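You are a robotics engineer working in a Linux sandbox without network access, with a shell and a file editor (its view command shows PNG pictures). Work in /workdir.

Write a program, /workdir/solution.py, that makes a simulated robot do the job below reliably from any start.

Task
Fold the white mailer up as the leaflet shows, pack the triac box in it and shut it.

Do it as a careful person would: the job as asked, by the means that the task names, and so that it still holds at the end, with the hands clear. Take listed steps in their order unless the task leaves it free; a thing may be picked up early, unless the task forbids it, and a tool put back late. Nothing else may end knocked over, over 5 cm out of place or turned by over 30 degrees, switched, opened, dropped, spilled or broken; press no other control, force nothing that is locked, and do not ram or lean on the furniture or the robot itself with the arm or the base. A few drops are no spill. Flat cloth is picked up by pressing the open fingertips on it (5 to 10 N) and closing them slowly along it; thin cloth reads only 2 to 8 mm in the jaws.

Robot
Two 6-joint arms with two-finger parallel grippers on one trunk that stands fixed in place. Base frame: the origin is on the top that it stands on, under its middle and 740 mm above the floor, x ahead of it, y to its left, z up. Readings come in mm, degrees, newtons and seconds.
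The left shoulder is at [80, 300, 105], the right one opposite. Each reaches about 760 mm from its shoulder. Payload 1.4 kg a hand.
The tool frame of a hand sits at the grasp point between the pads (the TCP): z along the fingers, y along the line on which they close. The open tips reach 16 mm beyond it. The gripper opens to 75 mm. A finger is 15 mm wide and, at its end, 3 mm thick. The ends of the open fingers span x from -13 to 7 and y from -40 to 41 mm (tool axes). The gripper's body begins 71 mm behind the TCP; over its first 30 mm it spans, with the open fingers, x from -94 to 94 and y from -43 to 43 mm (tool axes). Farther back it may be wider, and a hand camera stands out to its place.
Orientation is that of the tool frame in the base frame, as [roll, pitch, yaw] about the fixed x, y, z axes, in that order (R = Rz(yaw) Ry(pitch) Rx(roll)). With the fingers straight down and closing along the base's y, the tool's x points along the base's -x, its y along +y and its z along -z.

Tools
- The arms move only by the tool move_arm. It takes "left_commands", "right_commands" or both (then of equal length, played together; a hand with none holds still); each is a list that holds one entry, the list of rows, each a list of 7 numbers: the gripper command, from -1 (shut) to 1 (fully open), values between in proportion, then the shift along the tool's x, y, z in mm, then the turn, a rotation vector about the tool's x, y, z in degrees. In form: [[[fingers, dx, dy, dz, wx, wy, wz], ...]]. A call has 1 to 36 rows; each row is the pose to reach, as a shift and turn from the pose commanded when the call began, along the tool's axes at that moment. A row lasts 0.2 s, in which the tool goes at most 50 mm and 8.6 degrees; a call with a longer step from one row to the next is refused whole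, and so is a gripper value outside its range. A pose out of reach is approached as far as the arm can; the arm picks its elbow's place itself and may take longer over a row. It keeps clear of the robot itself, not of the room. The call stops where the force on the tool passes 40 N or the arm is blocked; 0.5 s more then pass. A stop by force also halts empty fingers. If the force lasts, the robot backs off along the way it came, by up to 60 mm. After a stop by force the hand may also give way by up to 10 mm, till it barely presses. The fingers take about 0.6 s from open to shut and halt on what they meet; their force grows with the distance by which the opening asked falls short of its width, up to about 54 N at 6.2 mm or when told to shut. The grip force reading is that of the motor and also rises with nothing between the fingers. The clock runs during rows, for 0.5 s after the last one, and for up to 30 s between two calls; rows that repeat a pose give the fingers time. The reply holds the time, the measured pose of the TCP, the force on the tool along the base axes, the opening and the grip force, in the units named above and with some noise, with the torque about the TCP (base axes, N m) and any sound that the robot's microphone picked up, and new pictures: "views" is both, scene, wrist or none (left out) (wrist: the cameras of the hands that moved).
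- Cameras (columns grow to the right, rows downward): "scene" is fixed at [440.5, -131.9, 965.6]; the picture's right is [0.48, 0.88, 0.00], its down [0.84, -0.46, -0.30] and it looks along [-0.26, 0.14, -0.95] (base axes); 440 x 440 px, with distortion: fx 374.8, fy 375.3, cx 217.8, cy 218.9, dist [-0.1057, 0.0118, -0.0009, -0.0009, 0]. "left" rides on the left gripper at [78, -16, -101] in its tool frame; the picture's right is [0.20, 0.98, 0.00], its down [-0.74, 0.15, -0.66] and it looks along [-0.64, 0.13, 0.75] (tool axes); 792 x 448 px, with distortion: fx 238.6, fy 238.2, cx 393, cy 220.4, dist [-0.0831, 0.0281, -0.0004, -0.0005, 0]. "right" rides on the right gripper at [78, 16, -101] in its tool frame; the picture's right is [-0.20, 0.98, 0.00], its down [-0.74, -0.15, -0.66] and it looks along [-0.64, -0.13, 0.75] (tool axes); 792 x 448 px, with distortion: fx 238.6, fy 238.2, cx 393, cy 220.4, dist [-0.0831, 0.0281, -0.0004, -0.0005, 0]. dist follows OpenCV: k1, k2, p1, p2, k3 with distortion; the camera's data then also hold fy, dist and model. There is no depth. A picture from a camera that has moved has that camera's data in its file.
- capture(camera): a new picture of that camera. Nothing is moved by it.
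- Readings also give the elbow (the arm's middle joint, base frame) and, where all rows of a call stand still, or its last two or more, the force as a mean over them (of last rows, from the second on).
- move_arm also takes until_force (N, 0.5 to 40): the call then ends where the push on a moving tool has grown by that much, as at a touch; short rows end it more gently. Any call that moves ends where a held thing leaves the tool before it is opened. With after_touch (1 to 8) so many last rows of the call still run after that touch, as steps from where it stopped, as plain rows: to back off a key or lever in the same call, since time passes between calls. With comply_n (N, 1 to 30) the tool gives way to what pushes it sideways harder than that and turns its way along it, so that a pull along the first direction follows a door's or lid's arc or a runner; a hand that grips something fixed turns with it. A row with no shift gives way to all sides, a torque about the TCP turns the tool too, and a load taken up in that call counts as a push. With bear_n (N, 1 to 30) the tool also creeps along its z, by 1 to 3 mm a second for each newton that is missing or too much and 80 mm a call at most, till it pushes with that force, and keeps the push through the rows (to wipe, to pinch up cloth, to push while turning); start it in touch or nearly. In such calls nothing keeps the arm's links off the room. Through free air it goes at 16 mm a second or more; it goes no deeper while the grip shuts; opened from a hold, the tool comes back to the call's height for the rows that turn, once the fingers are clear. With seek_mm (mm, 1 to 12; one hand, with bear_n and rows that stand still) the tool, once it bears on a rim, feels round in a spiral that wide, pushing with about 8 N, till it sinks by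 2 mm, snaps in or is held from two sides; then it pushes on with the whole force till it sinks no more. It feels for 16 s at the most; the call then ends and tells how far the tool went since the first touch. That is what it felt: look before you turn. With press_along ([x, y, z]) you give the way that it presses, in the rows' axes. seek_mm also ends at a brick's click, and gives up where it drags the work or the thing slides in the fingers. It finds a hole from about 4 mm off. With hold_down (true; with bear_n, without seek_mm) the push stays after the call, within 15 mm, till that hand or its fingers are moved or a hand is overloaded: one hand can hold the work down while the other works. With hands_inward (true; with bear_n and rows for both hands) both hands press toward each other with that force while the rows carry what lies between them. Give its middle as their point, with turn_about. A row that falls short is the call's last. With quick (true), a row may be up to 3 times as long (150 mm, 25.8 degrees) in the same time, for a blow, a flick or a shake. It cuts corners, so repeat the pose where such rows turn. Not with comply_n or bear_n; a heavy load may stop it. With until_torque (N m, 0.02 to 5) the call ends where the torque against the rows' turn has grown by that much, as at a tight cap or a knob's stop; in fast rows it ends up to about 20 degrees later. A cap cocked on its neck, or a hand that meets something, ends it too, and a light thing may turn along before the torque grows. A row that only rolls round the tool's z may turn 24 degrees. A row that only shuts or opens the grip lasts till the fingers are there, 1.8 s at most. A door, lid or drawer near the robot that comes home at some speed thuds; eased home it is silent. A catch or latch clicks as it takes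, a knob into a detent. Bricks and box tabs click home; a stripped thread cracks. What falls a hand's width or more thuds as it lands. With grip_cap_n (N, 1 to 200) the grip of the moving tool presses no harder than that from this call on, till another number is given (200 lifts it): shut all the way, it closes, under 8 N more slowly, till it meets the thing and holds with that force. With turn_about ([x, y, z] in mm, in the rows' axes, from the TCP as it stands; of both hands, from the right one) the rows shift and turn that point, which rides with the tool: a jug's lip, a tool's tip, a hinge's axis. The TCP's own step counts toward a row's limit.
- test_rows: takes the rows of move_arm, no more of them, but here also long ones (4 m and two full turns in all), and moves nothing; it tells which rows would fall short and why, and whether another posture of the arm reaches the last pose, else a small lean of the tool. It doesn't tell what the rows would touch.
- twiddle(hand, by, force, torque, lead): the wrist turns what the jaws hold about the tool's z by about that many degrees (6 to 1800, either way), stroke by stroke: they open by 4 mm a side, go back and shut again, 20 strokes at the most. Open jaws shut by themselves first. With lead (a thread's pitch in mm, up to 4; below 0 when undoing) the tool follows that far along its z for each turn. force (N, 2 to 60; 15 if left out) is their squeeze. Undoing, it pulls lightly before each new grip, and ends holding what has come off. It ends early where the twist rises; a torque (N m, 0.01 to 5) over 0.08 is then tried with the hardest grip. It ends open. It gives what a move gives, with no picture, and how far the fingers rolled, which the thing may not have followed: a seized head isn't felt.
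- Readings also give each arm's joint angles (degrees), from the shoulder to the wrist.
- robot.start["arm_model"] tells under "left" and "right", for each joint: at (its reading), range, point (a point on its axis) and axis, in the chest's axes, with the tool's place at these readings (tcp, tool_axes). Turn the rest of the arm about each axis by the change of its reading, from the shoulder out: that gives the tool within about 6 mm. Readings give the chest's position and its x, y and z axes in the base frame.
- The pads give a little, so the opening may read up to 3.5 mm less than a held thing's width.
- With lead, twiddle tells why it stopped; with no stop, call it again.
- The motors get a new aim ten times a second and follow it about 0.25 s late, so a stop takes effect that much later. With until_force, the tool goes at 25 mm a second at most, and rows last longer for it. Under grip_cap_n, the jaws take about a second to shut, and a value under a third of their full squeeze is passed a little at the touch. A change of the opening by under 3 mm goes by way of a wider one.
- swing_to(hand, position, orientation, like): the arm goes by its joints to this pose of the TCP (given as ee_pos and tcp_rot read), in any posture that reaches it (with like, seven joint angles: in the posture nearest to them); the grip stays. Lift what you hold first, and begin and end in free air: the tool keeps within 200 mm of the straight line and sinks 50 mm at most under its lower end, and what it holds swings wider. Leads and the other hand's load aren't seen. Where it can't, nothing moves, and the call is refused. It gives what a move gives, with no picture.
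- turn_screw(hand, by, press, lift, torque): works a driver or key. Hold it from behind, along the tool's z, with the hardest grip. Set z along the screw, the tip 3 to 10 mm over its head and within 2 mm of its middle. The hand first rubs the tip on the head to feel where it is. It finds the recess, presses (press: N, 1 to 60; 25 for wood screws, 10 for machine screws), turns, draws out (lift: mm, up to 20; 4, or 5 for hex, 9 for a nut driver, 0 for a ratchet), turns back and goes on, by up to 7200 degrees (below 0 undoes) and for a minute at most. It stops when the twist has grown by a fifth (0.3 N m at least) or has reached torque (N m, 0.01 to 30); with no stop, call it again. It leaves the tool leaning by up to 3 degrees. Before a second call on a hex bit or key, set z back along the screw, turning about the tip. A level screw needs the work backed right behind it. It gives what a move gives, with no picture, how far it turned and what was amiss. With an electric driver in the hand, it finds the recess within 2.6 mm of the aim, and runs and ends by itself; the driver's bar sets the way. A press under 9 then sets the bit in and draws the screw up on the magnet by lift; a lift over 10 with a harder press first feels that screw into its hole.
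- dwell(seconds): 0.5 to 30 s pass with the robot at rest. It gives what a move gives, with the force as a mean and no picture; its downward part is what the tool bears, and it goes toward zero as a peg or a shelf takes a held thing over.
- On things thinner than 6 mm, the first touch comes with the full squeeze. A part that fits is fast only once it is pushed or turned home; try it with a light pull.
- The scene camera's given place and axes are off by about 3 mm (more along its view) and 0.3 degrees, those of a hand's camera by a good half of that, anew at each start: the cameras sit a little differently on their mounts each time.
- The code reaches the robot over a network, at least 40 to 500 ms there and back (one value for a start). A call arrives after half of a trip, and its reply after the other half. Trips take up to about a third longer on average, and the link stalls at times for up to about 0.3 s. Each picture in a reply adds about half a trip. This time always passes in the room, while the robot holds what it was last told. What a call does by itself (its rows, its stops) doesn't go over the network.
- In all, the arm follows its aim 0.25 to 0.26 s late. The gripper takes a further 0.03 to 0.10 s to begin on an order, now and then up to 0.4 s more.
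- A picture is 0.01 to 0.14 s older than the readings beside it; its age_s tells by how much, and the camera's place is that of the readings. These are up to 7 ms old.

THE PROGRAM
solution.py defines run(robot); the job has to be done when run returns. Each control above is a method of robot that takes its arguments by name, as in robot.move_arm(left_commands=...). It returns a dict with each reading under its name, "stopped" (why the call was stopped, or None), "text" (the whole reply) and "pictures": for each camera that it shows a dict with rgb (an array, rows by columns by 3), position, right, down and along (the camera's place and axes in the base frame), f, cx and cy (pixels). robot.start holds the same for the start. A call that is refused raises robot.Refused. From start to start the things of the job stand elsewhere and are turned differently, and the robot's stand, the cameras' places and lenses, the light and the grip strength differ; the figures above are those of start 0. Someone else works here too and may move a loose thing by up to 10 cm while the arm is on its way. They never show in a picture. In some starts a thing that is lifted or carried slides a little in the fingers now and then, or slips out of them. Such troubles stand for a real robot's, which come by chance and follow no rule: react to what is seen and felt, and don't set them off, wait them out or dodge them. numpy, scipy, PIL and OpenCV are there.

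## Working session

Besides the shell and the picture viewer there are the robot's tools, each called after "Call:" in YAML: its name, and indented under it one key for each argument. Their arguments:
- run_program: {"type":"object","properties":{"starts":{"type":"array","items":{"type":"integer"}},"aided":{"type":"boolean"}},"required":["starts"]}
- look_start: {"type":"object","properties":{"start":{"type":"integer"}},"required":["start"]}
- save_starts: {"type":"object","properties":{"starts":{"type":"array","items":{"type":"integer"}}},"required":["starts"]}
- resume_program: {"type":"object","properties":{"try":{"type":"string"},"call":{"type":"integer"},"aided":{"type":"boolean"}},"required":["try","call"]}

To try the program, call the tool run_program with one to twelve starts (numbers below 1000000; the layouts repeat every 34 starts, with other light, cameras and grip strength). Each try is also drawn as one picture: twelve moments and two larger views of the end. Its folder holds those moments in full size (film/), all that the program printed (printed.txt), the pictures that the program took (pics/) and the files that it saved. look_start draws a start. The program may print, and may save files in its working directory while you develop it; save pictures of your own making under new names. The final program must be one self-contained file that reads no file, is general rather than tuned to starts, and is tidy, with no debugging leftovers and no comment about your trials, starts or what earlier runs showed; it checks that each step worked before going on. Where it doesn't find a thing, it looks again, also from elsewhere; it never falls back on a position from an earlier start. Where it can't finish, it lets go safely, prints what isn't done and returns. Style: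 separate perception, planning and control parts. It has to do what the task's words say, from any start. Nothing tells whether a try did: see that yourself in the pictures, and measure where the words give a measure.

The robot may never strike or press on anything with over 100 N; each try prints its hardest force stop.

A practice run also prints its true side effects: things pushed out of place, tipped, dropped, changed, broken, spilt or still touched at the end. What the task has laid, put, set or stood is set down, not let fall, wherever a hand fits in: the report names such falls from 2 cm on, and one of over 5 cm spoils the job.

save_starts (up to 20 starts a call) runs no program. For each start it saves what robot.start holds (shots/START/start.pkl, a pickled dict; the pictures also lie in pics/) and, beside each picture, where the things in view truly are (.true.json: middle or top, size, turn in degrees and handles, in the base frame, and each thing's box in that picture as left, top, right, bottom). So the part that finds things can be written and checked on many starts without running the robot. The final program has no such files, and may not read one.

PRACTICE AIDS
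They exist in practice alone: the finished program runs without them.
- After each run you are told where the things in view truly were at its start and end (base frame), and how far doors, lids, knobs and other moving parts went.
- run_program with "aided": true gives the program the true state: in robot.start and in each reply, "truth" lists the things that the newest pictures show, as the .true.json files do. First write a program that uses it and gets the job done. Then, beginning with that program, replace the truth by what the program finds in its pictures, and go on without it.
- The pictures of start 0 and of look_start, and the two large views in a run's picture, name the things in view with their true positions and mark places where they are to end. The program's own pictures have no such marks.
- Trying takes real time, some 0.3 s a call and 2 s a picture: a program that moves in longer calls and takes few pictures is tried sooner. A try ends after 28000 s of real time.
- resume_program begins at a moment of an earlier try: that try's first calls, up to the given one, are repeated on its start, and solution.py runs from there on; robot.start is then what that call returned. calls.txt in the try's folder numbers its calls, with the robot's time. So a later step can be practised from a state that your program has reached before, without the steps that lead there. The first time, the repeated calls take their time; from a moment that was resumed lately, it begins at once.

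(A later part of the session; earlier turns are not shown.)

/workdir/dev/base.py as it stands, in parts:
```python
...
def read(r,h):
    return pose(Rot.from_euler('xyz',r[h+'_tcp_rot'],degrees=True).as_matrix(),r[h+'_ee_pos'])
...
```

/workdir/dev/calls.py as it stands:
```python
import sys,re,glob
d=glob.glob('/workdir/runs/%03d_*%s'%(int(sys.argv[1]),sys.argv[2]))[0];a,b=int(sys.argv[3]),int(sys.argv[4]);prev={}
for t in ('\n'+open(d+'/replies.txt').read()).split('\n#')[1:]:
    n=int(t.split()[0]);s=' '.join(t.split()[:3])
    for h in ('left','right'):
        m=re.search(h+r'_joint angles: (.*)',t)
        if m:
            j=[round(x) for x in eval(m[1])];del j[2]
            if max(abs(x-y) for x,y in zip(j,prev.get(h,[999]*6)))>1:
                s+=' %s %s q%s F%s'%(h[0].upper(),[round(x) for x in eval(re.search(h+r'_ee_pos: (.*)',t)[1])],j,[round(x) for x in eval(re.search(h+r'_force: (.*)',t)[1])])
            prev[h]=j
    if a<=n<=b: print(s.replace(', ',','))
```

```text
truly, at the end (base frame, mm): white mailer middle [263.0, 21.0, 2.0], turned -91.0 degrees; triac box middle [251.0, 27.0, 17.0], turned -92.0 degrees; white mailer inside top [267.0, 21.0, 3.0], turned -91.0 degrees; white mailer left wall top middle [264.0, 106.0, 49.0], turned to 93.4 degrees (shut 90.0, open 0.0); white mailer left outer wall middle [264.0, 110.0, 26.0], turned to 89.4 degrees (shut 90.0, open 0.0); white mailer left lid wing middle [263.0, 95.0, 31.0], turned to 101.0 degrees (shut 90.0, open 0.0); white mailer right wall top middle [261.0, -64.0, 50.0], turned to 80.7 degrees (shut 90.0, open 0.0); white mailer right back ear middle [290.0, -64.0, 24.0], turned to 89.4 degrees (shut 90.0, open 0.0); white mailer right outer wall middle [261.0, -67.0, 26.0],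 turned to 89.5 degrees (shut 90.0, open 0.0); white mailer right inner wall middle [261.0, -60.0, 27.0], turned to 98.3 degrees (shut 90.0, open 0.0); white mailer back wall middle [313.0, 21.0, 26.0], turned to 91.6 degrees (shut 90.0, open 0.0); white mailer lid middle [263.0, 21.0, 47.0], turned to 90.9 degrees (shut 90.0, open 0.0); white mailer right lid wing middle [261.0, -52.0, 31.0], turned to 101.2 degrees (shut 90.0, open 0.0); white mailer tuck flap middle [214.0, 22.0, 25.0], turned to 88.4 degrees (shut 90.0, open 0.0); white mailer front wall middle [209.0, 22.0, 25.0], turned to 85.0 degrees (shut 90.0, open 0.0)
truly, parts that move: white mailer left front ear turns from 90 (shut) to 0 (open) degrees: -0 at the start, -36 to 153.6 on the way, 89.4 at the end; white mailer front wall turns from 90 (shut) to 0 (open) degrees: 0 at the start, 0 to 148.5 on the way, 85 at the end; white mailer left outer wall turns from 90 (shut) to 0 (open) degrees: -0 at the start, -0.2 to 90.6 on the way, 89.4 at the end; white mailer left wall top turns from 90 (shut) to 0 (open) degrees: -0 at the start, -0 to 99.1 on the way, 93.4 at the end; white mailer left inner wall turns from 90 (shut) to 0 (open) degrees: 0 at the start, 0 to 110.1 on the way, 85.8 at the end; white mailer right front ear turns from 90 (shut) to 0 (open) degrees: -0 at the start, -36 to 152.8 on the way, 89.4 at the end; white mailer left back ear turns from 90 (shut) to 0 (open) degrees: 0 at the start, -26.2 to 151.4 on the way, 89.4 at the end; white mailer right outer wall turns from 90 (shut) to 0 (open) degrees: -0 at the start, -0 to 90.6 on the way, 89.5 at the end

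start 82: the program ran to its end; ended at 993 s after 421 calls; force stops 0; side effects: none; picture: runs/055_start82/film.png
truly, at the start (base frame, mm): white mailer middle [168.0, -106.0, 2.0], turned 96.0 degrees; triac box middle [261.0, 170.0, 14.0], turned 82.0 degrees; white mailer inside top [164.0, -107.0, 3.0], turned 96.0 degrees; white mailer left front ear middle [253.0, -205.0, 2.0], turned to -0.0 degrees (shut 90.0, open 0.0); white mailer left inner wall middle [185.0, -272.0, 2.0], turned to 0.0 degrees (shut 90.0, open 0.0); white mailer left wall top middle [183.0, -246.0, 2.0], turned to -0.0 degrees (shut 90.0, open 0.0); white mailer left outer wall middle [180.0, -218.0, 2.0], turned to -0.0 degrees (shut 90.0, open 0.0); white mailer front wall middle [243.0, -99.0, 2.0], turned to 0.0 degrees (shut 90.0, open 0.0); white mailer left back ear middle [106.0, -220.0, 2.0], turned to 0.0 degrees (shut 90.0, open 0.0); white mailer right front ear middle [231.0, 8.0, 2.0], turned to -0.0 degrees (shut 90.0, open 0.0); white mailer right inner wall middle [151.0, 59.0, 2.0], turned to 0.0 degrees (shut 90.0, open 0.0); white mailer right wall top middle [154.0, 33.0, 2.0], turned to 0.0 degrees (shut 90.0, open 0.0); white mailer back wall middle [93.0, -114.0, 2.0], turned to -0.0 degrees (shut 90.0, open 0.0); white mailer right outer wall middle [157.0, 6.0, 2.0], turned to -0.0 degrees (shut 90.0, open 0.0); white mailer left lid wing middle [28.0, -215.0, 2.0], turned to 0.0 degrees (shut 90.0, open 0.0); white mailer lid middle [20.0, -122.0, 2.0], turned to -0.0 degrees (shut 90.0, open 0.0)
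truly, at the end (base frame, mm): white mailer middle [257.0, 32.0, 2.0], turned -87.0 degrees; triac box middle [246.0, 34.0, 17.0], turned 93.0 degrees; white mailer inside top [261.0, 32.0, 3.0], turned -87.0 degrees; white mailer left wall top middle [252.0, 117.0, 50.0], turned to 80.1 degrees (shut 90.0, open 0.0); white mailer left outer wall middle [252.0, 120.0, 26.0], turned to 89.5 degrees (shut 90.0, open 0.0); white mailer left lid wing middle [252.0, 105.0, 30.0], turned to 101.0 degrees (shut 90.0, open 0.0); white mailer right wall top middle [261.0, -53.0, 50.0], turned to 83.6 degrees (shut 90.0, open 0.0); white mailer right back ear middle [290.0, -52.0, 24.0], turned to 89.4 degrees (shut 90.0, open 0.0); white mailer right outer wall middle [262.0, -57.0, 26.0], turned to 89.4 degrees (shut 90.0, open 0.0); white mailer right inner wall middle [261.0, -49.0, 27.0], turned to 95.4 degrees (shut 90.0, open 0.0); white mailer right lid wing middle [261.0, -42.0, 30.0], turned to 100.9 degrees (shut 90.0, open 0.0); white mailer back wall middle [307.0, 35.0, 26.0], turned to 91.6 degrees (shut 90.0, open 0.0); white mailer lid middle [257.0, 32.0, 47.0], turned to 91.0 degrees (shut 90.0, open 0.0); white mailer tuck flap middle [208.0, 29.0, 24.0], turned to 88.5 degrees (shut 90.0, open 0.0); white mailer front wall middle [205.0, 29.0, 25.0], turned to 88.8 degrees (shut 90.0, open 0.0)
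truly, parts that move: white mailer left front ear turns from 90 (shut) to 0 (open) degrees: -0 at the start, -37.9 to 151.9 on the way, 89.4 at the end; white mailer left inner wall turns from 90 (shut) to 0 (open) degrees: 0 at the start, 0 to 120.8 on the way, 98.9 at the end; white mailer left wall top turns from 90 (shut) to 0 (open) degrees: -0 at the start, -0 to 98.7 on the way, 80.1 at the end; white mailer left outer wall turns from 90 (shut) to 0 (open) degrees: -0 at the start, -0.1 to 90.5 on the way, 89.5 at the end; white mailer front wall turns from 90 (shut) to 0 (open) degrees: 0 at the start, 0 to 149 on the way, 88.8 at the end; white mailer left back ear turns from 90 (shut) to 0 (open) degrees: 0 at the start, -43 to 149.7 on the way, 89.4 at the end; white mailer right front ear turns from 90 (shut) to 0 (open) degrees: -0 at the start, -37.9 to 153.8 on the way, 89.4 at the end; white mailer right inner wall turns from 90 (shut) to 0 (open) degrees: 0 at the start, 0 to 108.4 on the way, 95.4 at the end

start 84: the program ran to its end; ended at 975 s after 412 calls; force stops 0; side effects: none; picture: runs/055_start84/film.png
truly, at the start (base frame, mm): white mailer middle [189.0, 11.0, 2.0], turned 95.0 degrees; triac box middle [200.0, 419.0, 14.0], turned 99.0 degrees; white mailer inside top [185.0, 11.0, 3.0], turned 95.0 degrees; white mailer right front ear middle [255.0, 123.0, 2.0], turned to -0.0 degrees (shut 90.0, open 0.0); white mailer left inner wall middle [203.0, -155.0, 2.0], turned to 0.0 degrees (shut 90.0, open 0.0); white mailer left front ear middle [272.0, -90.0, 2.0], turned to -0.0 degrees (shut 90.0, open 0.0); white mailer right inner wall middle [176.0, 177.0, 2.0], turned to 0.0 degrees (shut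 90.0, open 0.0); white mailer left wall top middle [201.0, -129.0, 2.0], turned to -0.0 degrees (shut 90.0, open 0.0); white mailer right wall top middle [178.0, 150.0, 2.0], turned to 0.0 degrees (shut 90.0, open 0.0); white mailer right outer wall middle [180.0, 123.0, 2.0], turned to -0.0 degrees (shut 90.0, open 0.0); white mailer left outer wall middle [198.0, -101.0, 2.0], turned to -0.0 degrees (shut 90.0, open 0.0); white mailer front wall middle [264.0, 17.0, 2.0], turned to 0.0 degrees (shut 90.0, open 0.0); white mailer left back ear middle [124.0, -102.0, 2.0], turned to 0.0 degrees (shut 90.0, open 0.0); white mailer right back ear middle [107.0, 112.0, 2.0], turned to 0.0 degrees (shut 90.0, open 0.0); white mailer back wall middle [114.0, 5.0, 2.0], turned to -0.0 degrees (shut 90.0, open 0.0); white mailer left lid wing middle [47.0, -95.0, 2.0], turned to 0.0 degrees (shut 90.0, open 0.0)
truly, at the end (base frame, mm): white mailer middle [265.0, 26.0, 2.0], turned -90.0 degrees; triac box middle [252.0, 29.0, 17.0], turned 88.0 degrees; white mailer inside top [269.0, 26.0, 3.0], turned -90.0 degrees; white mailer left wall top middle [266.0, 112.0, 49.0], turned to 91.5 degrees (shut 90.0, open 0.0); white mailer left outer wall middle [266.0, 115.0, 26.0], turned to 89.4 degrees (shut 90.0, open 0.0); white mailer left inner wall middle [266.0, 108.0, 26.0], turned to 87.6 degrees (shut 90.0, open 0.0); white mailer left lid wing middle [266.0, 100.0, 30.0], turned to 101.1 degrees (shut 90.0, open 0.0); white mailer right wall top middle [265.0, -59.0, 50.0], turned to 78.3 degrees (shut 90.0, open 0.0); white mailer right back ear middle [293.0, -59.0, 24.0], turned to 89.5 degrees (shut 90.0, open 0.0); white mailer right outer wall middle [265.0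, -62.0, 26.0], turned to 89.5 degrees (shut 90.0, open 0.0); white mailer right inner wall middle [265.0, -55.0, 28.0], turned to 100.7 degrees (shut 90.0, open 0.0); white mailer right lid wing middle [265.0, -47.0, 30.0], turned to 101.2 degrees (shut 90.0, open 0.0); white mailer back wall middle [316.0, 26.0, 26.0], turned to 91.6 degrees (shut 90.0, open 0.0); white mailer lid middle [266.0, 26.0, 47.0], turned to 91.1 degrees (shut 90.0, open 0.0); white mailer tuck flap middle [216.0, 26.0, 24.0], turned to 88.3 degrees (shut 90.0, open 0.0); white mailer front wall middle [212.0, 27.0, 25.0], turned to 85.1 degrees (shut 90.0, open 0.0)
truly, parts that move: white mailer right front ear turns from 90 (shut) to 0 (open) degrees: -0 at the start, -36.6 to 154.2 on the way, 89.4 at the end; white mailer left inner wall turns from 90 (shut) to 0 (open) degrees: 0 at the start, 0 to 112.5 on the way, 87.6 at the end; white mailer left front ear turns from 90 (shut) to 0 (open) degrees: -0 at the start, -36.6 to 154.8 on the way, 89.4 at the end; white mailer right inner wall turns from 90 (shut) to 0 (open) degrees: 0 at the start, 0 to 113.1 on the way, 100.7 at the end; white mailer left wall top turns from 90 (shut) to 0 (open) degrees: -0 at the start, -0 to 98.8 on the way, 91.5 at the end; white mailer right wall top turns from 90 (shut) to 0 (open) degrees: 0 at the start, 0 to 99 on the way, 78.3 at the end; white mailer right outer wall turns from 90 (shut) to 0 (open) degrees: -0 at the start, -0 to 90.6 on the way, 89.5 at the end; white mailer left outer wall turns from 90 (shut) to 0 (open) degrees: -0 at the start, -0.2 to 90.6 on the way, 89.4 at the end

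start 85: the program ran to its end; ended at 955 s after 423 calls; force stops 0; side effects: none; picture: runs/055_start85/film.png
truly, at the start (base frame, mm): white mailer middle [148.0, -144.0, 2.0], turned 89.0 degrees; triac box middle [250.0, 208.0, 14.0], turned 39.0 degrees; white mailer inside top [144.0, -144.0, 3.0], turned 89.0 degrees; white mailer left front ear middle [220.0, -252.0, 2.0], turned to -0.0 degrees (shut 90.0, open 0.0); white mailer front wall middle [223.0, -145.0, 2.0], turned to 0.0 degrees (shut 90.0, open 0.0); white mailer left wall top middle [145.0, -284.0, 2.0], turned to -0.0 degrees (shut 90.0, open 0.0); white mailer left inner wall middle [145.0, -310.0, 2.0], turned to 0.0 degrees (shut 90.0, open 0.0); white mailer left outer wall middle [146.0, -256.0, 2.0], turned to -0.0 degrees (shut 90.0, open 0.0); white mailer left back ear middle [72.0, -249.0, 2.0], turned to 0.0 degrees (shut 90.0, open 0.0); white mailer back wall middle [72.0, -142.0, 2.0], turned to -0.0 degrees (shut 90.0, open 0.0); white mailer left lid wing middle [-5.0, -235.0, 2.0], turned to 0.0 degrees (shut 90.0, open 0.0); white mailer right back ear middle [76.0, -35.0, 2.0], turned to 0.0 degrees (shut 90.0, open 0.0); white mailer lid middle [-1.0, -141.0, 2.0], turned to -0.0 degrees (shut 90.0, open 0.0)
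truly, at the end (base frame, mm): white mailer middle [267.0, 34.0, 2.0], turned -87.0 degrees; triac box middle [252.0, 36.0, 17.0], turned 92.0 degrees; white mailer inside top [271.0, 34.0, 3.0], turned -87.0 degrees; white mailer left wall top middle [263.0, 119.0, 50.0], turned to 80.6 degrees (shut 90.0, open 0.0); white mailer left outer wall middle [263.0, 122.0, 26.0], turned to 89.5 degrees (shut 90.0, open 0.0); white mailer left inner wall middle [263.0, 115.0, 27.0], turned to 98.4 degrees (shut 90.0, open 0.0); white mailer left lid wing middle [263.0, 108.0, 30.0], turned to 100.6 degrees (shut 90.0, open 0.0); white mailer right wall top middle [272.0, -51.0, 50.0], turned to 77.9 degrees (shut 90.0, open 0.0); white mailer right back ear middle [300.0, -50.0, 24.0], turned to 89.5 degrees (shut 90.0, open 0.0); white mailer right outer wall middle [272.0, -54.0, 26.0], turned to 89.5 degrees (shut 90.0, open 0.0); white mailer right inner wall middle [272.0, -47.0, 28.0], turned to 101.0 degrees (shut 90.0, open 0.0); white mailer right lid wing middle [271.0, -40.0, 30.0], turned to 100.6 degrees (shut 90.0, open 0.0); white mailer back wall middle [318.0, 37.0, 26.0], turned to 91.6 degrees (shut 90.0, open 0.0); white mailer lid middle [268.0, 34.0, 47.0], turned to 91.0 degrees (shut 90.0, open 0.0); white mailer tuck flap middle [218.0, 31.0, 24.0], turned to 88.2 degrees (shut 90.0, open 0.0); white mailer front wall middle [213.0, 31.0, 25.0], turned to 83.4 degrees (shut 90.0, open 0.0)
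truly, parts that move: white mailer left front ear turns from 90 (shut) to 0 (open) degrees: -0 at the start, -29.9 to 154.7 on the way, 89.4 at the end; white mailer front wall turns from 90 (shut) to 0 (open) degrees: 0 at the start, 0 to 147.1 on the way, 83.4 at the end; white mailer left wall top turns from 90 (shut) to 0 (open) degrees: -0 at the start, -0 to 98.5 on the way, 80.6 at the end; white mailer left inner wall turns from 90 (shut) to 0 (open) degrees: 0 at the start, 0 to 111.8 on the way, 98.4 at the end; white mailer left outer wall turns from 90 (shut) to 0 (open) degrees: -0 at the start, -0.1 to 90.7 on the way, 89.5 at the end; white mailer left back ear turns from 90 (shut) to 0 (open) degrees: 0 at the start, -29.8 to 149.4 on the way, 89.4 at the end; white mailer back wall turns from 90 (shut) to 0 (open) degrees: -0 at the start, -0 to 148.6 on the way, 91.6 at the end; white mailer left lid wing turns from 90 (shut) to 0 (open) degrees: 0 at the start, 0 to 172 on the way, 100.6 at the end

start 87: the program ran to its end; ended at 1162 s after 484 calls; force stops 0; side effects: none; picture: runs/055_start87/film.png
truly, at the start (base frame, mm): white mailer middle [241.0, -129.0, 2.0], turned 87.0 degrees; triac box middle [219.0, 129.0, 14.0], turned 5.0 degrees; white mailer left front ear middle [309.0, -240.0, 2.0], turned to -0.0 degrees (shut 90.0, open 0.0); white mailer left inner wall middle [231.0, -295.0, 2.0], turned to 0.0 degrees (shut 90.0, open 0.0); white mailer left wall top middle [233.0, -269.0, 2.0], turned to -0.0 degrees (shut 90.0, open 0.0); white mailer left outer wall middle [234.0, -241.0, 2.0], turned to -0.0 degrees (shut 90.0, open 0.0); white mailer front wall middle [316.0, -133.0, 2.0],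 turned to 0.0 degrees (shut 90.0, open 0.0); white mailer left back ear middle [161.0, -232.0, 2.0], turned to 0.0 degrees (shut 90.0, open 0.0); white mailer right front ear middle [321.0, -26.0, 2.0], turned to -0.0 degrees (shut 90.0, open 0.0); white mailer back wall middle [165.0, -125.0, 2.0], turned to -0.0 degrees (shut 90.0, open 0.0); white mailer right inner wall middle [250.0, 37.0, 2.0], turned to 0.0 degrees (shut 90.0, open 0.0); white mailer right outer wall middle [247.0, -17.0, 2.0], turned to -0.0 degrees (shut 90.0, open 0.0); white mailer right wall top middle [248.0, 11.0, 2.0], turned to 0.0 degrees (shut 90.0, open 0.0); white mailer left lid wing middle [85.0, -215.0, 2.0], turned to 0.0 degrees (shut 90.0, open 0.0); white mailer lid middle [91.0, -121.0, 2.0], turned to -0.0 degrees (shut 90.0, open 0.0); white mailer right back ear middle [172.0, -18.0, 2.0], turned to 0.0 degrees (shut 90.0, open 0.0)
truly, at the end (base frame, mm): white mailer middle [265.0, 26.0, 2.0], turned -87.0 degrees; triac box middle [252.0, 30.0, 17.0], turned 89.0 degrees; white mailer inside top [269.0, 26.0, 3.0], turned -87.0 degrees; white mailer left wall top middle [261.0, 111.0, 50.0], turned to 86.2 degrees (shut 90.0, open 0.0); white mailer left outer wall middle [261.0, 114.0, 26.0], turned to 89.4 degrees (shut 90.0, open 0.0); white mailer left inner wall middle [261.0, 107.0, 27.0], turned to 92.9 degrees (shut 90.0, open 0.0); white mailer left lid wing middle [261.0, 99.0, 30.0], turned to 101.2 degrees (shut 90.0, open 0.0); white mailer right wall top middle [270.0, -59.0, 50.0], turned to 82.8 degrees (shut 90.0, open 0.0); white mailer right back ear middle [299.0, -58.0, 24.0], turned to 89.4 degrees (shut 90.0, open 0.0); white mailer right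 outer wall middle [270.0, -63.0, 26.0], turned to 89.4 degrees (shut 90.0, open 0.0); white mailer right inner wall middle [270.0, -56.0, 27.0], turned to 96.3 degrees (shut 90.0, open 0.0); white mailer right lid wing middle [269.0, -47.0, 31.0], turned to 103.0 degrees (shut 90.0, open 0.0); white mailer back wall middle [316.0, 28.0, 26.0], turned to 91.6 degrees (shut 90.0, open 0.0); white mailer lid middle [266.0, 26.0, 47.0], turned to 91.1 degrees (shut 90.0, open 0.0); white mailer tuck flap middle [216.0, 23.0, 24.0], turned to 88.2 degrees (shut 90.0, open 0.0); white mailer front wall middle [211.0, 23.0, 25.0], turned to 83.2 degrees (shut 90.0, open 0.0)
truly, parts that move: white mailer left front ear turns from 90 (shut) to 0 (open) degrees: -0 at the start, -36 to 152.8 on the way, 89.4 at the end; white mailer left inner wall turns from 90 (shut) to 0 (open) degrees: 0 at the start, 0 to 111.8 on the way, 92.9 at the end; white mailer left wall top turns from 90 (shut) to 0 (open) degrees: -0 at the start, -0 to 98.7 on the way, 86.2 at the end; white mailer left outer wall turns from 90 (shut) to 0 (open) degrees: -0 at the start, -0.1 to 90.6 on the way, 89.4 at the end; white mailer front wall turns from 90 (shut) to 0 (open) degrees: 0 at the start, 0 to 148.5 on the way, 83.2 at the end; white mailer left back ear turns from 90 (shut) to 0 (open) degrees: 0 at the start, -29.3 to 150.2 on the way, 89.4 at the end; white mailer right front ear turns from 90 (shut) to 0 (open) degrees: -0 at the start, -36 to 152.9 on the way, 89.4 at the end; white mailer back wall turns from 90 (shut) to 0 (open) degrees: -0 at the start, -0.2 to 148.5 on the way, 91.6 at the end

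start 92: the program ran to its end; ended at 1161 s after 470 calls; force stops 0; side effects: none; picture: runs/055_start92/film.png
truly, at the start (base frame, mm): white mailer middle [208.0, 210.0, 2.0], turned 75.0 degrees; triac box middle [127.0, 531.0, 14.0], turned -2.0 degrees; white mailer inside top [204.0, 211.0, 3.0], turned 75.0 degrees; white mailer right front ear middle [307.0, 295.0, 2.0], turned to -0.0 degrees (shut 90.0, open 0.0); white mailer front wall middle [281.0, 191.0, 2.0], turned to 0.0 degrees (shut 90.0, open 0.0); white mailer right wall top middle [244.0, 345.0, 2.0], turned to 0.0 degrees (shut 90.0, open 0.0); white mailer right outer wall middle [237.0, 319.0, 2.0], turned to -0.0 degrees (shut 90.0, open 0.0); white mailer right inner wall middle [251.0, 371.0, 2.0], turned to 0.0 degrees (shut 90.0, open 0.0); white mailer right back ear middle [164.0, 333.0, 2.0], turned to 0.0 degrees (shut 90.0, open 0.0); white mailer left front ear middle [253.0, 88.0, 2.0], turned to -0.0 degrees (shut 90.0, open 0.0); white mailer back wall middle [135.0, 230.0, 2.0], turned to -0.0 degrees (shut 90.0, open 0.0); white mailer left outer wall middle [180.0, 101.0, 2.0], turned to -0.0 degrees (shut 90.0, open 0.0); white mailer right lid wing middle [87.0, 340.0, 2.0], turned to 0.0 degrees (shut 90.0, open 0.0); white mailer left wall top middle [173.0, 75.0, 2.0], turned to -0.0 degrees (shut 90.0, open 0.0); white mailer left back ear middle [109.0, 126.0, 2.0], turned to 0.0 degrees (shut 90.0, open 0.0); white mailer lid middle [64.0, 248.0, 2.0], turned to -0.0 degrees (shut 90.0, open 0.0)
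truly, at the end (base frame, mm): white mailer middle [256.0, 29.0, 2.0], turned -89.0 degrees; triac box middle [245.0, 38.0, 17.0], turned 91.0 degrees; white mailer inside top [260.0, 29.0, 3.0], turned -89.0 degrees; white mailer left wall top middle [255.0, 114.0, 50.0], turned to 82.0 degrees (shut 90.0, open 0.0); white mailer left outer wall middle [255.0, 117.0, 26.0], turned to 89.5 degrees (shut 90.0, open 0.0); white mailer left inner wall middle [255.0, 110.0, 27.0], turned to 97.1 degrees (shut 90.0, open 0.0); white mailer left lid wing middle [255.0, 102.0, 30.0], turned to 101.1 degrees (shut 90.0, open 0.0); white mailer right wall top middle [257.0, -57.0, 50.0], turned to 86.7 degrees (shut 90.0, open 0.0); white mailer right back ear middle [286.0, -56.0, 24.0], turned to 89.4 degrees (shut 90.0, open 0.0); white mailer right outer wall middle [257.0, -60.0, 26.0], turned to 89.4 degrees (shut 90.0, open 0.0); white mailer right inner wall middle [257.0, -53.0, 27.0], turned to 92.5 degrees (shut 90.0, open 0.0); white mailer right lid wing middle [257.0, -45.0, 30.0], turned to 100.9 degrees (shut 90.0, open 0.0); white mailer back wall middle [307.0, 29.0, 26.0], turned to 91.6 degrees (shut 90.0, open 0.0); white mailer lid middle [256.0, 29.0, 47.0], turned to 91.0 degrees (shut 90.0, open 0.0); white mailer tuck flap middle [207.0, 28.0, 24.0], turned to 88.5 degrees (shut 90.0, open 0.0); white mailer front wall middle [204.0, 28.0, 25.0], turned to 88.8 degrees (shut 90.0, open 0.0)
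truly, parts that move: white mailer right front ear turns from 90 (shut) to 0 (open) degrees: -0 at the start, -54.6 to 153.5 on the way, 89.4 at the end; white mailer front wall turns from 90 (shut) to 0 (open) degrees: 0 at the start, -0.2 to 153.3 on the way, 88.8 at the end; white mailer right wall top turns from 90 (shut) to 0 (open) degrees: 0 at the start, 0 to 98.9 on the way, 86.7 at the end; white mailer right outer wall turns from 90 (shut) to 0 (open) degrees: -0 at the start, -0 to 90.6 on the way, 89.4 at the end; white mailer right inner wall turns from 90 (shut) to 0 (open) degrees: 0 at the start, 0 to 108.8 on the way, 92.5 at the end; white mailer right back ear turns from 90 (shut) to 0 (open) degrees: 0 at the start, -34.5 to 151.4 on the way, 89.4 at the end; white mailer left front ear turns from 90 (shut) to 0 (open) degrees: -0 at the start, -49.7 to 157.6 on the way, 89.4 at the end; white mailer back wall turns from 90 (shut) to 0 (open) degrees: -0 at the start, -0.1 to 149.7 on the way, 91.6 at the end

start 97: the program ran to its end; ended at 1031 s after 430 calls; force stops 0; side effects: none; picture: runs/055_start97/film.png
truly, at the start (base frame, mm): white mailer middle [150.0, 73.0, 2.0], turned 81.0 degrees; triac box middle [200.0, 400.0, 14.0], turned 149.0 degrees; white mailer inside top [146.0, 74.0, 3.0], turned 81.0 degrees; white mailer front wall middle [224.0, 62.0, 2.0], turned to 0.0 degrees (shut 90.0, open 0.0); white mailer left front ear middle [207.0, -44.0, 2.0], turned to -0.0 degrees (shut 90.0, open 0.0); white mailer left inner wall middle [124.0, -91.0, 2.0], turned to 0.0 degrees (shut 90.0, open 0.0); white mailer left wall top middle [128.0, -65.0, 2.0], turned to -0.0 degrees (shut 90.0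, open 0.0); white mailer left outer wall middle [133.0, -38.0, 2.0], turned to -0.0 degrees (shut 90.0, open 0.0); white mailer back wall middle [75.0, 85.0, 2.0], turned to -0.0 degrees (shut 90.0, open 0.0)
truly, at the end (base frame, mm): white mailer middle [265.0, 37.0, 2.0], turned -86.0 degrees; triac box middle [254.0, 35.0, 17.0], turned 93.0 degrees; white mailer inside top [269.0, 37.0, 3.0], turned -86.0 degrees; white mailer left wall top middle [259.0, 122.0, 50.0], turned to 82.6 degrees (shut 90.0, open 0.0); white mailer left outer wall middle [259.0, 125.0, 26.0], turned to 89.4 degrees (shut 90.0, open 0.0); white mailer left lid wing middle [259.0, 111.0, 31.0], turned to 100.8 degrees (shut 90.0, open 0.0); white mailer left front ear middle [227.0, 120.0, 26.0], turned to 89.6 degrees (shut 90.0, open 0.0); white mailer right wall top middle [272.0, -48.0, 50.0], turned to 82.3 degrees (shut 90.0, open 0.0); white mailer right back ear middle [300.0, -46.0, 24.0], turned to 89.4 degrees (shut 90.0, open 0.0); white mailer right outer wall middle [272.0, -51.0, 26.0], turned to 89.4 degrees (shut 90.0, open 0.0); white mailer right inner wall middle [271.0, -44.0, 27.0], turned to 96.8 degrees (shut 90.0, open 0.0); white mailer back wall middle [316.0, 41.0, 26.0], turned to 91.6 degrees (shut 90.0, open 0.0); white mailer lid middle [265.0, 37.0, 47.0], turned to 90.7 degrees (shut 90.0, open 0.0); white mailer right lid wing middle [271.0, -36.0, 31.0], turned to 100.9 degrees (shut 90.0, open 0.0); white mailer right front ear middle [240.0, -50.0, 26.0], turned to 89.4 degrees (shut 90.0, open 0.0); white mailer tuck flap middle [216.0, 33.0, 25.0], turned to 88.5 degrees (shut 90.0, open 0.0)
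truly, parts that move: white mailer front wall turns from 90 (shut) to 0 (open) degrees: 0 at the start, 0 to 149 on the way, 83.9 at the end; white mailer left front ear turns from 90 (shut) to 0 (open) degrees: -0 at the start, -37.8 to 155.5 on the way, 89.6 at the end; white mailer left inner wall turns from 90 (shut) to 0 (open) degrees: 0 at the start, 0 to 117.2 on the way, 96.4 at the end; white mailer left wall top turns from 90 (shut) to 0 (open) degrees: -0 at the start, -0 to 98.5 on the way, 82.6 at the end; white mailer left outer wall turns from 90 (shut) to 0 (open) degrees: -0 at the start, -0.2 to 90.6 on the way, 89.4 at the end; white mailer back wall turns from 90 (shut) to 0 (open) degrees: -0 at the start, -0.1 to 147.2 on the way, 91.6 at the end; white mailer left back ear turns from 90 (shut) to 0 (open) degrees: 0 at the start, -26.3 to 149 on the way, 89.4 at the end; white mailer lid turns from 90 (shut) to 0 (open) degrees: -0 at the start, -14.7 to 91.1 on the way, 90.7 at the end
```

```bash
cd /workdir; cp -r src bak/src_055; for d in runs/055_*; do echo "$(basename $d): $(grep -c 'heard: click' $d/out.txt) clicks; $(grep -h 'Setback\|Not done\|could not\|out of reach\|stopped\|leant\|Traceback' $d/out.txt | cut -c1-110 | tr '\n' '|') $(grep -c ' NO ' $d/out.txt) NO; $(grep -c 'drag#' $d/out.txt) dr"; done; ./o 55 start34 5 | cut -c1-130 | sed -n '/^4#/,$p' | head -50
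```

```text
055_start34: 0 clicks; Setback at 'fold the left ears in': the left back ear stands at -1 degrees|Setback at 'fold the left ears in': the left back ear stands at -1 degrees|Setback at 'fold the left ears in': the left back ear stands at -1 degrees|Not done: fold the left ears in; fold the left side wall; fold the right ears in; fold the right side wall; pa| 0 NO; 6 dr
055_start45: 2 clicks;   !#289 left hand out of reach, : row 3 (row 3: the arm would meet the robot's body; short by 10.0 mm and 1.0 |Setback at 'pack the triac box': the triac box is not in the hand| 0 NO; 3 dr
055_start60: 2 clicks;  0 NO; 3 dr
055_start62: 2 clicks;  0 NO; 3 dr
055_start73: 2 clicks; Setback at 'pack the triac box': the triac box does not go in|  !#329 right hand out of reach, : row 4 (row 4: the arm would meet the other arm; short by 11.0 mm and 2.0 de|Setback at 'pack the triac box': out of reach, approached as far as the arm can: row 4 (row 4: the arm would m| 2 NO; 6 dr
055_start75: 2 clicks;  2 NO; 6 dr
055_start82: 2 clicks;  0 NO; 6 dr
055_start84: 2 clicks;   !#396 stopped in row 1 (right hand): the held thing left the tool; the commanded pose is now the measured on|  !#399 stopped in row 3 (right hand): the held thing left the tool; the commanded pose is now the measured on| 0 NO; 3 dr
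055_start85: 2 clicks;   !#404 stopped in row 2 (right hand): the held thing left the tool; the commanded pose is now the measured on| 1 NO; 6 dr
055_start87: 2 clicks; Setback at 'bend the right wing': the right wing stands at 27 degrees|  !#467 stopped in row 2 (right hand): the held thing left the tool; the commanded pose is now the measured on| 1 NO; 6 dr
055_start92: 2 clicks; Setback at 'pack the triac box': the triac box is not in the hand| 6 NO; 15 dr
055_start97: 2 clicks;  1 NO; 6 dr
4#96  B94 F86 lfe-9 rfe-9
5#131 
 #133 R ok 158/81/0 d1 e4,14,3
 take#134 R 41,-53,30 e1,0,4 F1,0,0 w30
 carr#136 R 39,-48,30 e-1,5,4 F0,0,0 w2 B92 @252,-63,-92 t2
 move#137 R 39,-48,30 e-1,5,4 F0,0,1 w2
 rele#139 R 46,-52,73 e1,1,-3 F0,-1,-2 w19
 #141 L ok 133/78/9 d2 e4,9,2
 #143 R ok 155/76/1 d2 e6,11,2
 take#144 R 41,-51,28 e1,1,2 F0,-1,1 w29
 move#146 R 38,-47,29 e-2,5,3 F-1,0,9 w2 F89
 #148 L ok 144/69/2 d3 e5,9,2
 #150 L ok 150/88/3 d1 e6,9,2
 fold#151 L 123,-78,22 e2,-1,-1 F2,0,0 w0
 fold#152 L 54,-30,25 e0,-5,1 F1,0,0 w0 lfe153
 fold#154 L 107,-15,66 e1,-1,-3 F0,-1,-2 w0 lfe92
 #157 L ok 141/93/0 d0 e6,10,2
 #159 L ok 153/75/0 d3 e5,10,2
 #163 L ok 151/84/1 d5 e6,11,3
 fold#164 L 122,74,24 e1,-2,-1 F1,-1,0 w0
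 fold#165 L 50,31,31 e-4,6,7 F2,0,0 w0
 fold#167 L 107,12,64 e1,-1,-3 F-1,-1,-1 w0
 #170 L ok 135/91/0 d0 e6,11,3
 #172 L ok 205/76/0 d2 e6,11,2
 #174 L ok 166/78/0 d3 e5,11,3
 #177 L ok 101/89/0 d3 e5,12,3 lbe+131?
 #179 L ok 142/72/0 d0 e5,12,3
 #181 L ok 213/78/0 d0 e5,12,3
 #183 L ok 177/78/0 d2 e5,12,3
 #186 L ok 104/91/0 d1 e5,12,3 lbe+40
Setback at 'fold the left ears in': the left back ear stands at -1 degrees
 let_#192 R 88,-54,55 e1,1,-3 F0,0,-1 w16 F86
 #197 R ok 254/84/2 d2 e3,10,3 lbe+40
 #201 L ok 229/81/1 d2 e3,11,2 lbe+39
 #205 R ok 130/71/4 d1 e4,11,2
 take#206 R 40,-54,28 e0,-1,2 F1,0,0 w29
 move#208 R 39,-49,29 e-1,4,3 F0,1,10 w2 F89
 #211 L ok 173/71/0 d2 e5,11,3
 #214 L ok 113/68/1 d2 e6,12,3 lbe+43
 fold#215 L 123,72,24 e1,-2,-1 F1,0,0 w0
 fold#216 L 50,30,31 e-4,6,8 F1,0,0 w0
 fold#218 L 106,13,65 e0,0,-3 F-1,0,-1 w0
 #221 L ok 135/91/0 d0 e5,13,3
 #223 L ok 204/75/0 d1 e5,12,3
 #225 L ok 176/79/0 d2 e5,12,3
 #228 L ok 103/90/0 d1 e5,12,3 lbe+131?
 #230 L ok 136/71/0 d0 e5,12,3
 #232 L ok 206/76/0 d0 e5,12,3
 #234 L ok 179/79/0 d2 e5,12,3
 #237 L ok 103/90/0 d1 e5,12,3 lbe+40
```

```bash
cd /workdir; ./o 55 start73 9 | cut -c1-150 | sed -n '/^9#/,/^10#/p'; ./o 55 start45 9 | cut -c1-150 | sed -n '/^9#/,/^10#/p';  ./o 55 start87 11 | cut -c1-150 | sed -n '/^10#/,/Setback/p'
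```

```text
9#282 
 move#283 L 41,-52,27 e2,-4,1 F1,1,1 w2 @251,27,-92 t0
 rele#285 L 45,-49,74 e2,-2,-2 F0,-1,0 w19
 #287 L ok 102/81/1 d3 e-3,6,1
 #292 triac L 231,349,0 242,342,14,178
 pick#293 L 316,-23,11 e0,0,2 F0,0,0 w75
 put_#295 L 201,-33,18 e1,-3,0 F0,0,-1 w51
 put_#296 L -1,-11,61 e-1,-1,3 F0,0,0 w51
 put_#297 L 1,-9,25 e1,-3,13 F-2,0,10 w51
 put_#298 L 199,-33,41 e-1,-3,33 F-3,-2,30 w51 @245,81,-99 t0
Setback at 'pack the triac box': the triac box does not go in
 let_#301 L 186,-26,91 e0,1,-2 F-1,2,2 w65
 #307 L ok 192/76/3 d57 e0,4,2
 #313 R ok 152/62/0 d3 e-3,3,2
 #318 L ok 151/67/1 d1 e-3,3,2
 take#319 L 41,-54,28 e1,-1,2 F0,0,1 w29
 carr#321 L 41,-55,27 e1,-2,1 F0,0,2 w2 @254,27,-92 t0
 move#322 L 41,-55,27 e1,-2,1 F0,1,2 w2
 rele#324 L 46,-53,73 e1,0,-3 F1,0,-1 w19
 #326 R ok 104/81/0 d3 e-3,3,3
 #328 R ok 101/81/0 d0 e-2,3,3
  !#329 right hand out of reach, : row 4 (row 4: the arm would meet the other arm; short by 11.0 mm and 2.0 degrees)
 stea#329 R 62,-26,94 e45,-22,52 F3,0,0 w0
Setback at 'pack the triac box': out of reach, approached as far as the arm can: row 4 (row 4: the arm would meet the other arm; short by 11.0 mm and 
 let_#332 L 64,-51,119 e-2,1,0 F-1,0,-1 w33
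 #341 L ok 183/81/4 d6 e5,6,2 B-5 L+8 rw+6
 #345 R ok 137/67/0 d4 e1,5,2 B-6 L+8 rw+6
 #349 R ok 98/67/0 d2 e1,4,2 B-6 L+8 rw+6
 stea#350 R 15,-5,43 e-2,-1,1 F0,-1,0 w0
 stea#351 R 47,-25,7 e30,-21,-26 F-2,1,8 w0 F86
 unst#352 R 141,-20,118 e1,0,-2 F0,-1,-3 w0
 #353 triac S 223,220,82 225,215,14,83
 #355 triac L 221,220,86 225,215,14,83
 #360 triac L 218,217,84 225,215,14,83
 pick#361 L 183,-34,11 e-3,1,2 F0,0,1 w75
 put_#364 L 198,-32,19 e-2,-2,1 F1,0,-1 w51
 put_#365 L -4,-13,62 e-4,-3,4 F0,0,1 w51
 put_#366 L -4,-8,13 e-4,-2,1 F0,-1,2 w51
 put_#367 L -3,-7,14 e-3,-1,2 F0,0,0 w60
 put_#368 L 127,-23,87 e-3,2,2 F-1,1,0 w60
10#368  B83 L-1 lw102
9#276 
 move#277 L 43,-49,28 e4,-2,2 F1,-1,3 w2
 rele#279 L 44,-45,73 e0,1,-3 F0,-1,-1 w19
 #282 L ok 96/81/1 d8 e7,-8,-3
 #288 triac L 95,453,174 71,448,14,177
  !#289 left hand out of reach, : row 3 (row 3: the arm would meet the robot's body; short by 10.0 mm and 1.0 degrees)
 pick#289 L 420,-180,59 e0,0,50 F0,-1,0 w64
Setback at 'pack the triac box': the triac box is not in the hand
 #300 L ok 187/81/0 d4 e9,-8,-2
 #304 R ok 149/67/0 d2 e7,-10,-2
 #310 triac L False 155,490,14,177
 #311 triac S False 155,490,14,177
 #315 triac L 175,390,66 155,490,14,177
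 #318 triac L False 155,490,14,177
 #320 triac L False 155,490,14,177
 #323 triac L False 155,490,14,177
 #325 triac L False 155,490,14,177
 #327 triac L 186,488,174 155,490,14,177
 #329 triac L 186,488,174 155,490,14,177
 #331 triac L 184,489,174 155,490,14,177
 pick#332 L 458,-57,12 e1,2,3 F0,0,0 w74
 put_#334 L 203,-32,18 e3,-2,0 F0,0,-1 w51
 put_#335 L -2,-11,62 e-2,-1,4 F0,-1,0 w51
 put_#336 L -1,-9,14 e-1,-3,2 F-2,1,6 w51
 put_#337 L 0,-7,14 e0,-1,2 F1,0,1 w61 B89 L-2
 put_#338 L 128,-23,83 e-2,2,-2 F-2,1,0 w61
10#338  B83 L0 lw101
10#324  B83 L0 lw102
11#352 
 #354 R ok 111/79/0 d0 e-5,3,1
 #356 L ok 138/84/0 d0 e-5,3,1
 stea#357 L 18,-5,45 e1,-1,3 F-1,0,1 w0
 stea#358 L 24,-12,35 e7,-8,2 F0,-2,20 w0
 #361 R ok 94/87/0 d3 e-5,3,1
 bend#362 R 106,76,85 e1,2,0 F0,1,-1 w49
 bend#363 R 102,35,86 e-2,-5,-1 F2,2,0 w50 B92 L5 rw30
 bend#364 R 92,22,87 e-3,-6,0 F1,1,0 w50 rw59
 bend#365 R 79,22,91 e-3,-9,1 F2,-2,-1 w50 rw85
 bend#366 R 66,39,94 e-2,2,4 F2,-2,0 w50 B83 L-4 rw114
 bend#367 R 59,48,92 e1,2,3 F2,-2,1 w26 rw138
 bend#368 R 54,51,88 e1,-6,0 F3,0,3 w4 L5 rw172
 bend#370 R 82,48,88 e0,1,0 F0,-2,-1 w40 rw101
 bend#371 R 142,47,98 e0,-1,-1 F-2,-1,0 w40 L-1
 unst#372 L 141,-21,122 e1,-1,2 F-1,-1,-1 w0
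 #373 L ok 136/81/0 d1 e-5,4,0
 #375 R ok 93/80/0 d1 e-5,3,0 rw-66
 #377 R ok 177/70/1 d0 e-4,3,0 rw-70
 #379 R ok 161/81/1 d3 e-2,2,1 rw-73
 #382 R ok 112/53/0 d1 e-3,2,0 rw-74
 #384 R ok 182/71/0 d1 e-4,2,1 rw-74
Setback at 'bend the right wing': the right wing stands at 27 degrees
```

```bash
cd /workdir; python - <<'E'
import glob,re
for d in sorted(glob.glob('runs/05[0145]_*')):
    R={int(m[1]):m[2] for m in re.finditer(r'^#(\d+) (.*?)(?=^#\d+ |\Z)',open(d+'/replies.txt').read(),re.S|re.M)}
    L=open(d+'/out.txt').read().split('\n');s=''
    for i,l in enumerate(L[:-1]):
        m=re.match(r' +bend_wing#(\d+) (\w)',l);n=re.match(r' +bend_wing#(\d+)',L[i+1])
        if m and n and int(n[1])==int(m[1])+2:
            s+=' %s%s'%(re.search(('left' if m[2]=='L' else 'right')+r'_grip_width: (\S+)',R[int(m[1])])[1],'' if 'w17' in l else '!')
    if s: print(d[5:].replace('_start','/'),s,end=' | ')
E
echo; python dev/calls.py 55 start73 292 299 | cut -c1-120; grep -A8 "^#29[4-8] " runs/055_start73/replies.txt | grep "left_tcp_rot\|left_torque\|left_grip\|left_grasp" | paste - - - - | cut -c1-150
```

```text
050/13  4.8 5.2 | 050/22  5.7 4.4 | 050/27  5.1 4.9 | 050/33  4.9 5.3 | 050/37  5.5 5.5 38.9! | 050/4  5.3 4.9 | 050/6  5.3 5.5 | 050/9  4.6 4.4 | 051/35  5.0 5.2 | 051/36  5.0 5.4 | 051/42  5.4 4.9 | 051/44  6.3 5.3 | 051/46  5.3 5.0 | 051/49  4.9 4.9 | 051/62  5.9 5.5 | 054/35  5.0 5.6 | 054/49  5.1 5.2 | 054/52  0.0! 3.7 0.0! | 054/54  5.7 4.5 | 054/55  4.9 5.0 | 054/57  4.7 4.2 | 054/59  5.4 4.9 | 055/45  5.5 5.5 | 055/60  5.1 4.4 | 055/62  6.8 5.3 | 055/73  5.6 5.1 | 055/75  5.8 4.7 | 055/82  4.7 5.2 | 055/84  5.7 5.0 | 055/85  5.4 5.2 | 055/87  5.3 4.9 5.2 | 055/92  4.8 5.2 | 055/97  5.1 5.0 | 
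292 9 capture
293 9 move_arm L [242,345,26] q[-10,-8,134,50,91,-11] F[0,0,0]
294 9 move_arm
295 9 move_arm L [224,223,34] q[37,-15,138,54,90,-55] F[0,0,-1]
296 9 move_arm L [231,17,79] q[63,19,93,65,90,-29] F[0,0,0]
297 9 move_arm L [235,18,42] q[62,21,99,58,91,-29] F[0,-2,10]
298 9 move_arm L [226,220,55] q[38,-17,135,58,91,-54] F[-2,-3,30]
299 9 move_arm
left_tcp_rot: [178.7, 2.7, 179.2]	left_torque: [0.0, 0.0, 0.01]	left_grip_width: 51.7	left_grasp_force: 19.9
left_tcp_rot: [177.4, 1.3, 87.9]	left_torque: [0.03, -0.05, -0.01]	left_grip_width: 51.5	left_grasp_force: 19.4
left_tcp_rot: [177.9, 2.7, 88.1]	left_torque: [0.03, -0.03, -0.03]	left_grip_width: 51.7	left_grasp_force: 18.7
left_tcp_rot: [177.9, 2.5, 88.4]	left_torque: [0.13, 0.25, 0.02]	left_grip_width: 51.7	left_grasp_force: 18.9
left_tcp_rot: [176.3, 1.8, 88.4]	left_torque: [-0.11, 0.48, 0.03]	left_grip_width: 51.5	left_grasp_force: 20.2
```

```bash
cd /workdir; ./o 55 start92 2 | cut -c1-110 | sed -n '/^2#/,/^3#/p'; grep -h " NO " runs/055_start{75,85,87,97}/out.txt | cut -c1-90; grep -A12 "^9 pack" runs/055_start92/out.txt | grep "triac" | cut -c1-80
```

```text
2#35 
 #37 L ok 172/90/0 d3 e-3,1,0
 drag#38 L 77,-1,6 e-9,-1,4 F-6,0,7 w74
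 drag#40 L 167,-208,3 e-2,-1,2 F0,1,-1 w74 @219,194,77 t0
 drag#41 L 166,-207,34 e-2,0,-6 F0,1,-1 w74
 #43 L NO 25/8/20 e74,-156,72
 #43 L? NO 36/21/33 e74,-156,72
 #44 S? ok 110/95/0 e-3,0,0
 #47 R ok 142/95/0 d1 e-3,1,0
 drag#48 R -82,0,4 e3,0,2 F3,-1,4 w74
 drag#50 R -131,-193,3 e1,0,2 F-1,1,0 w74 @228,178,79 t0
 drag#51 R -131,-192,41 e0,1,1 F-2,1,-1 w74
 #53 R NO 44/17/24 e65,-140,91
 #53 R? NO 59/30/18 e65,-140,91
 #54 S? ok 58/92/0 e-3,1,0
 #57 R ok 137/91/0 d0 e-3,1,0
 drag#58 R -86,0,1 e-3,1,-1 F3,1,3 w74 @228,173,78 t0
 drag#60 R -137,-173,3 e2,1,2 F2,-1,0 w74 @304,41,138 t0
 drag#61 R -137,-174,41 e2,0,1 F4,-3,1 w74
 #63 R NO 35/14/12 e-11,-3,22
 #63 R? ok 211/89/0 d42 e-2,1,0
 #66 L ok 189/93/0 d2 e-2,1,0
 drag#67 L -81,4,6 e5,1,4 F4,0,4 w74
 drag#68 L -75,50,7 e-11,-14,6 F-1,-2,4 w75 @299,37,140 t0
 drag#69 L -63,61,38 e1,-4,-2 F1,0,-1 w75
 #71 L NO 20/7/10 e-6,1,40
 #71 L? ok 259/95/0 d75 e-4,3,0
 #74 L ok 195/96/0 d1 e-3,2,0
 drag#75 L -81,3,4 e2,3,2 F5,0,3 w74
 drag#76 L -71,49,4 e-7,-6,3 F0,-1,2 w74 @292,50,-179 t0
 drag#77 L -64,50,37 e1,-4,-3 F0,0,-1 w75
 #79 L ok 232/97/0 d15 e-3,1,0
3#80  L1 lw2 B90 lbe-17 rbe-17
 #45 L NO 11/4/41 e109,211,94 |
 #45 L? NO 25/18/44 e109,211,94 |
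 #1 S? NO 19/22/40 e52,144,-89 |
 #41 R NO 30/12/13 e4,23,30 |
 #1 S? NO 22/29/18 e50,-73,-81 |
9 pack the triac box #315 13:49 
 #325 triac L 112,534,-2 127,531,14,-2
Setback at 'pack the triac box': the triac box is not in the hand
 #346 triac L 78,598,6 102,593,14,5
 #348 triac L 79,595,6 102,593,14,5
```

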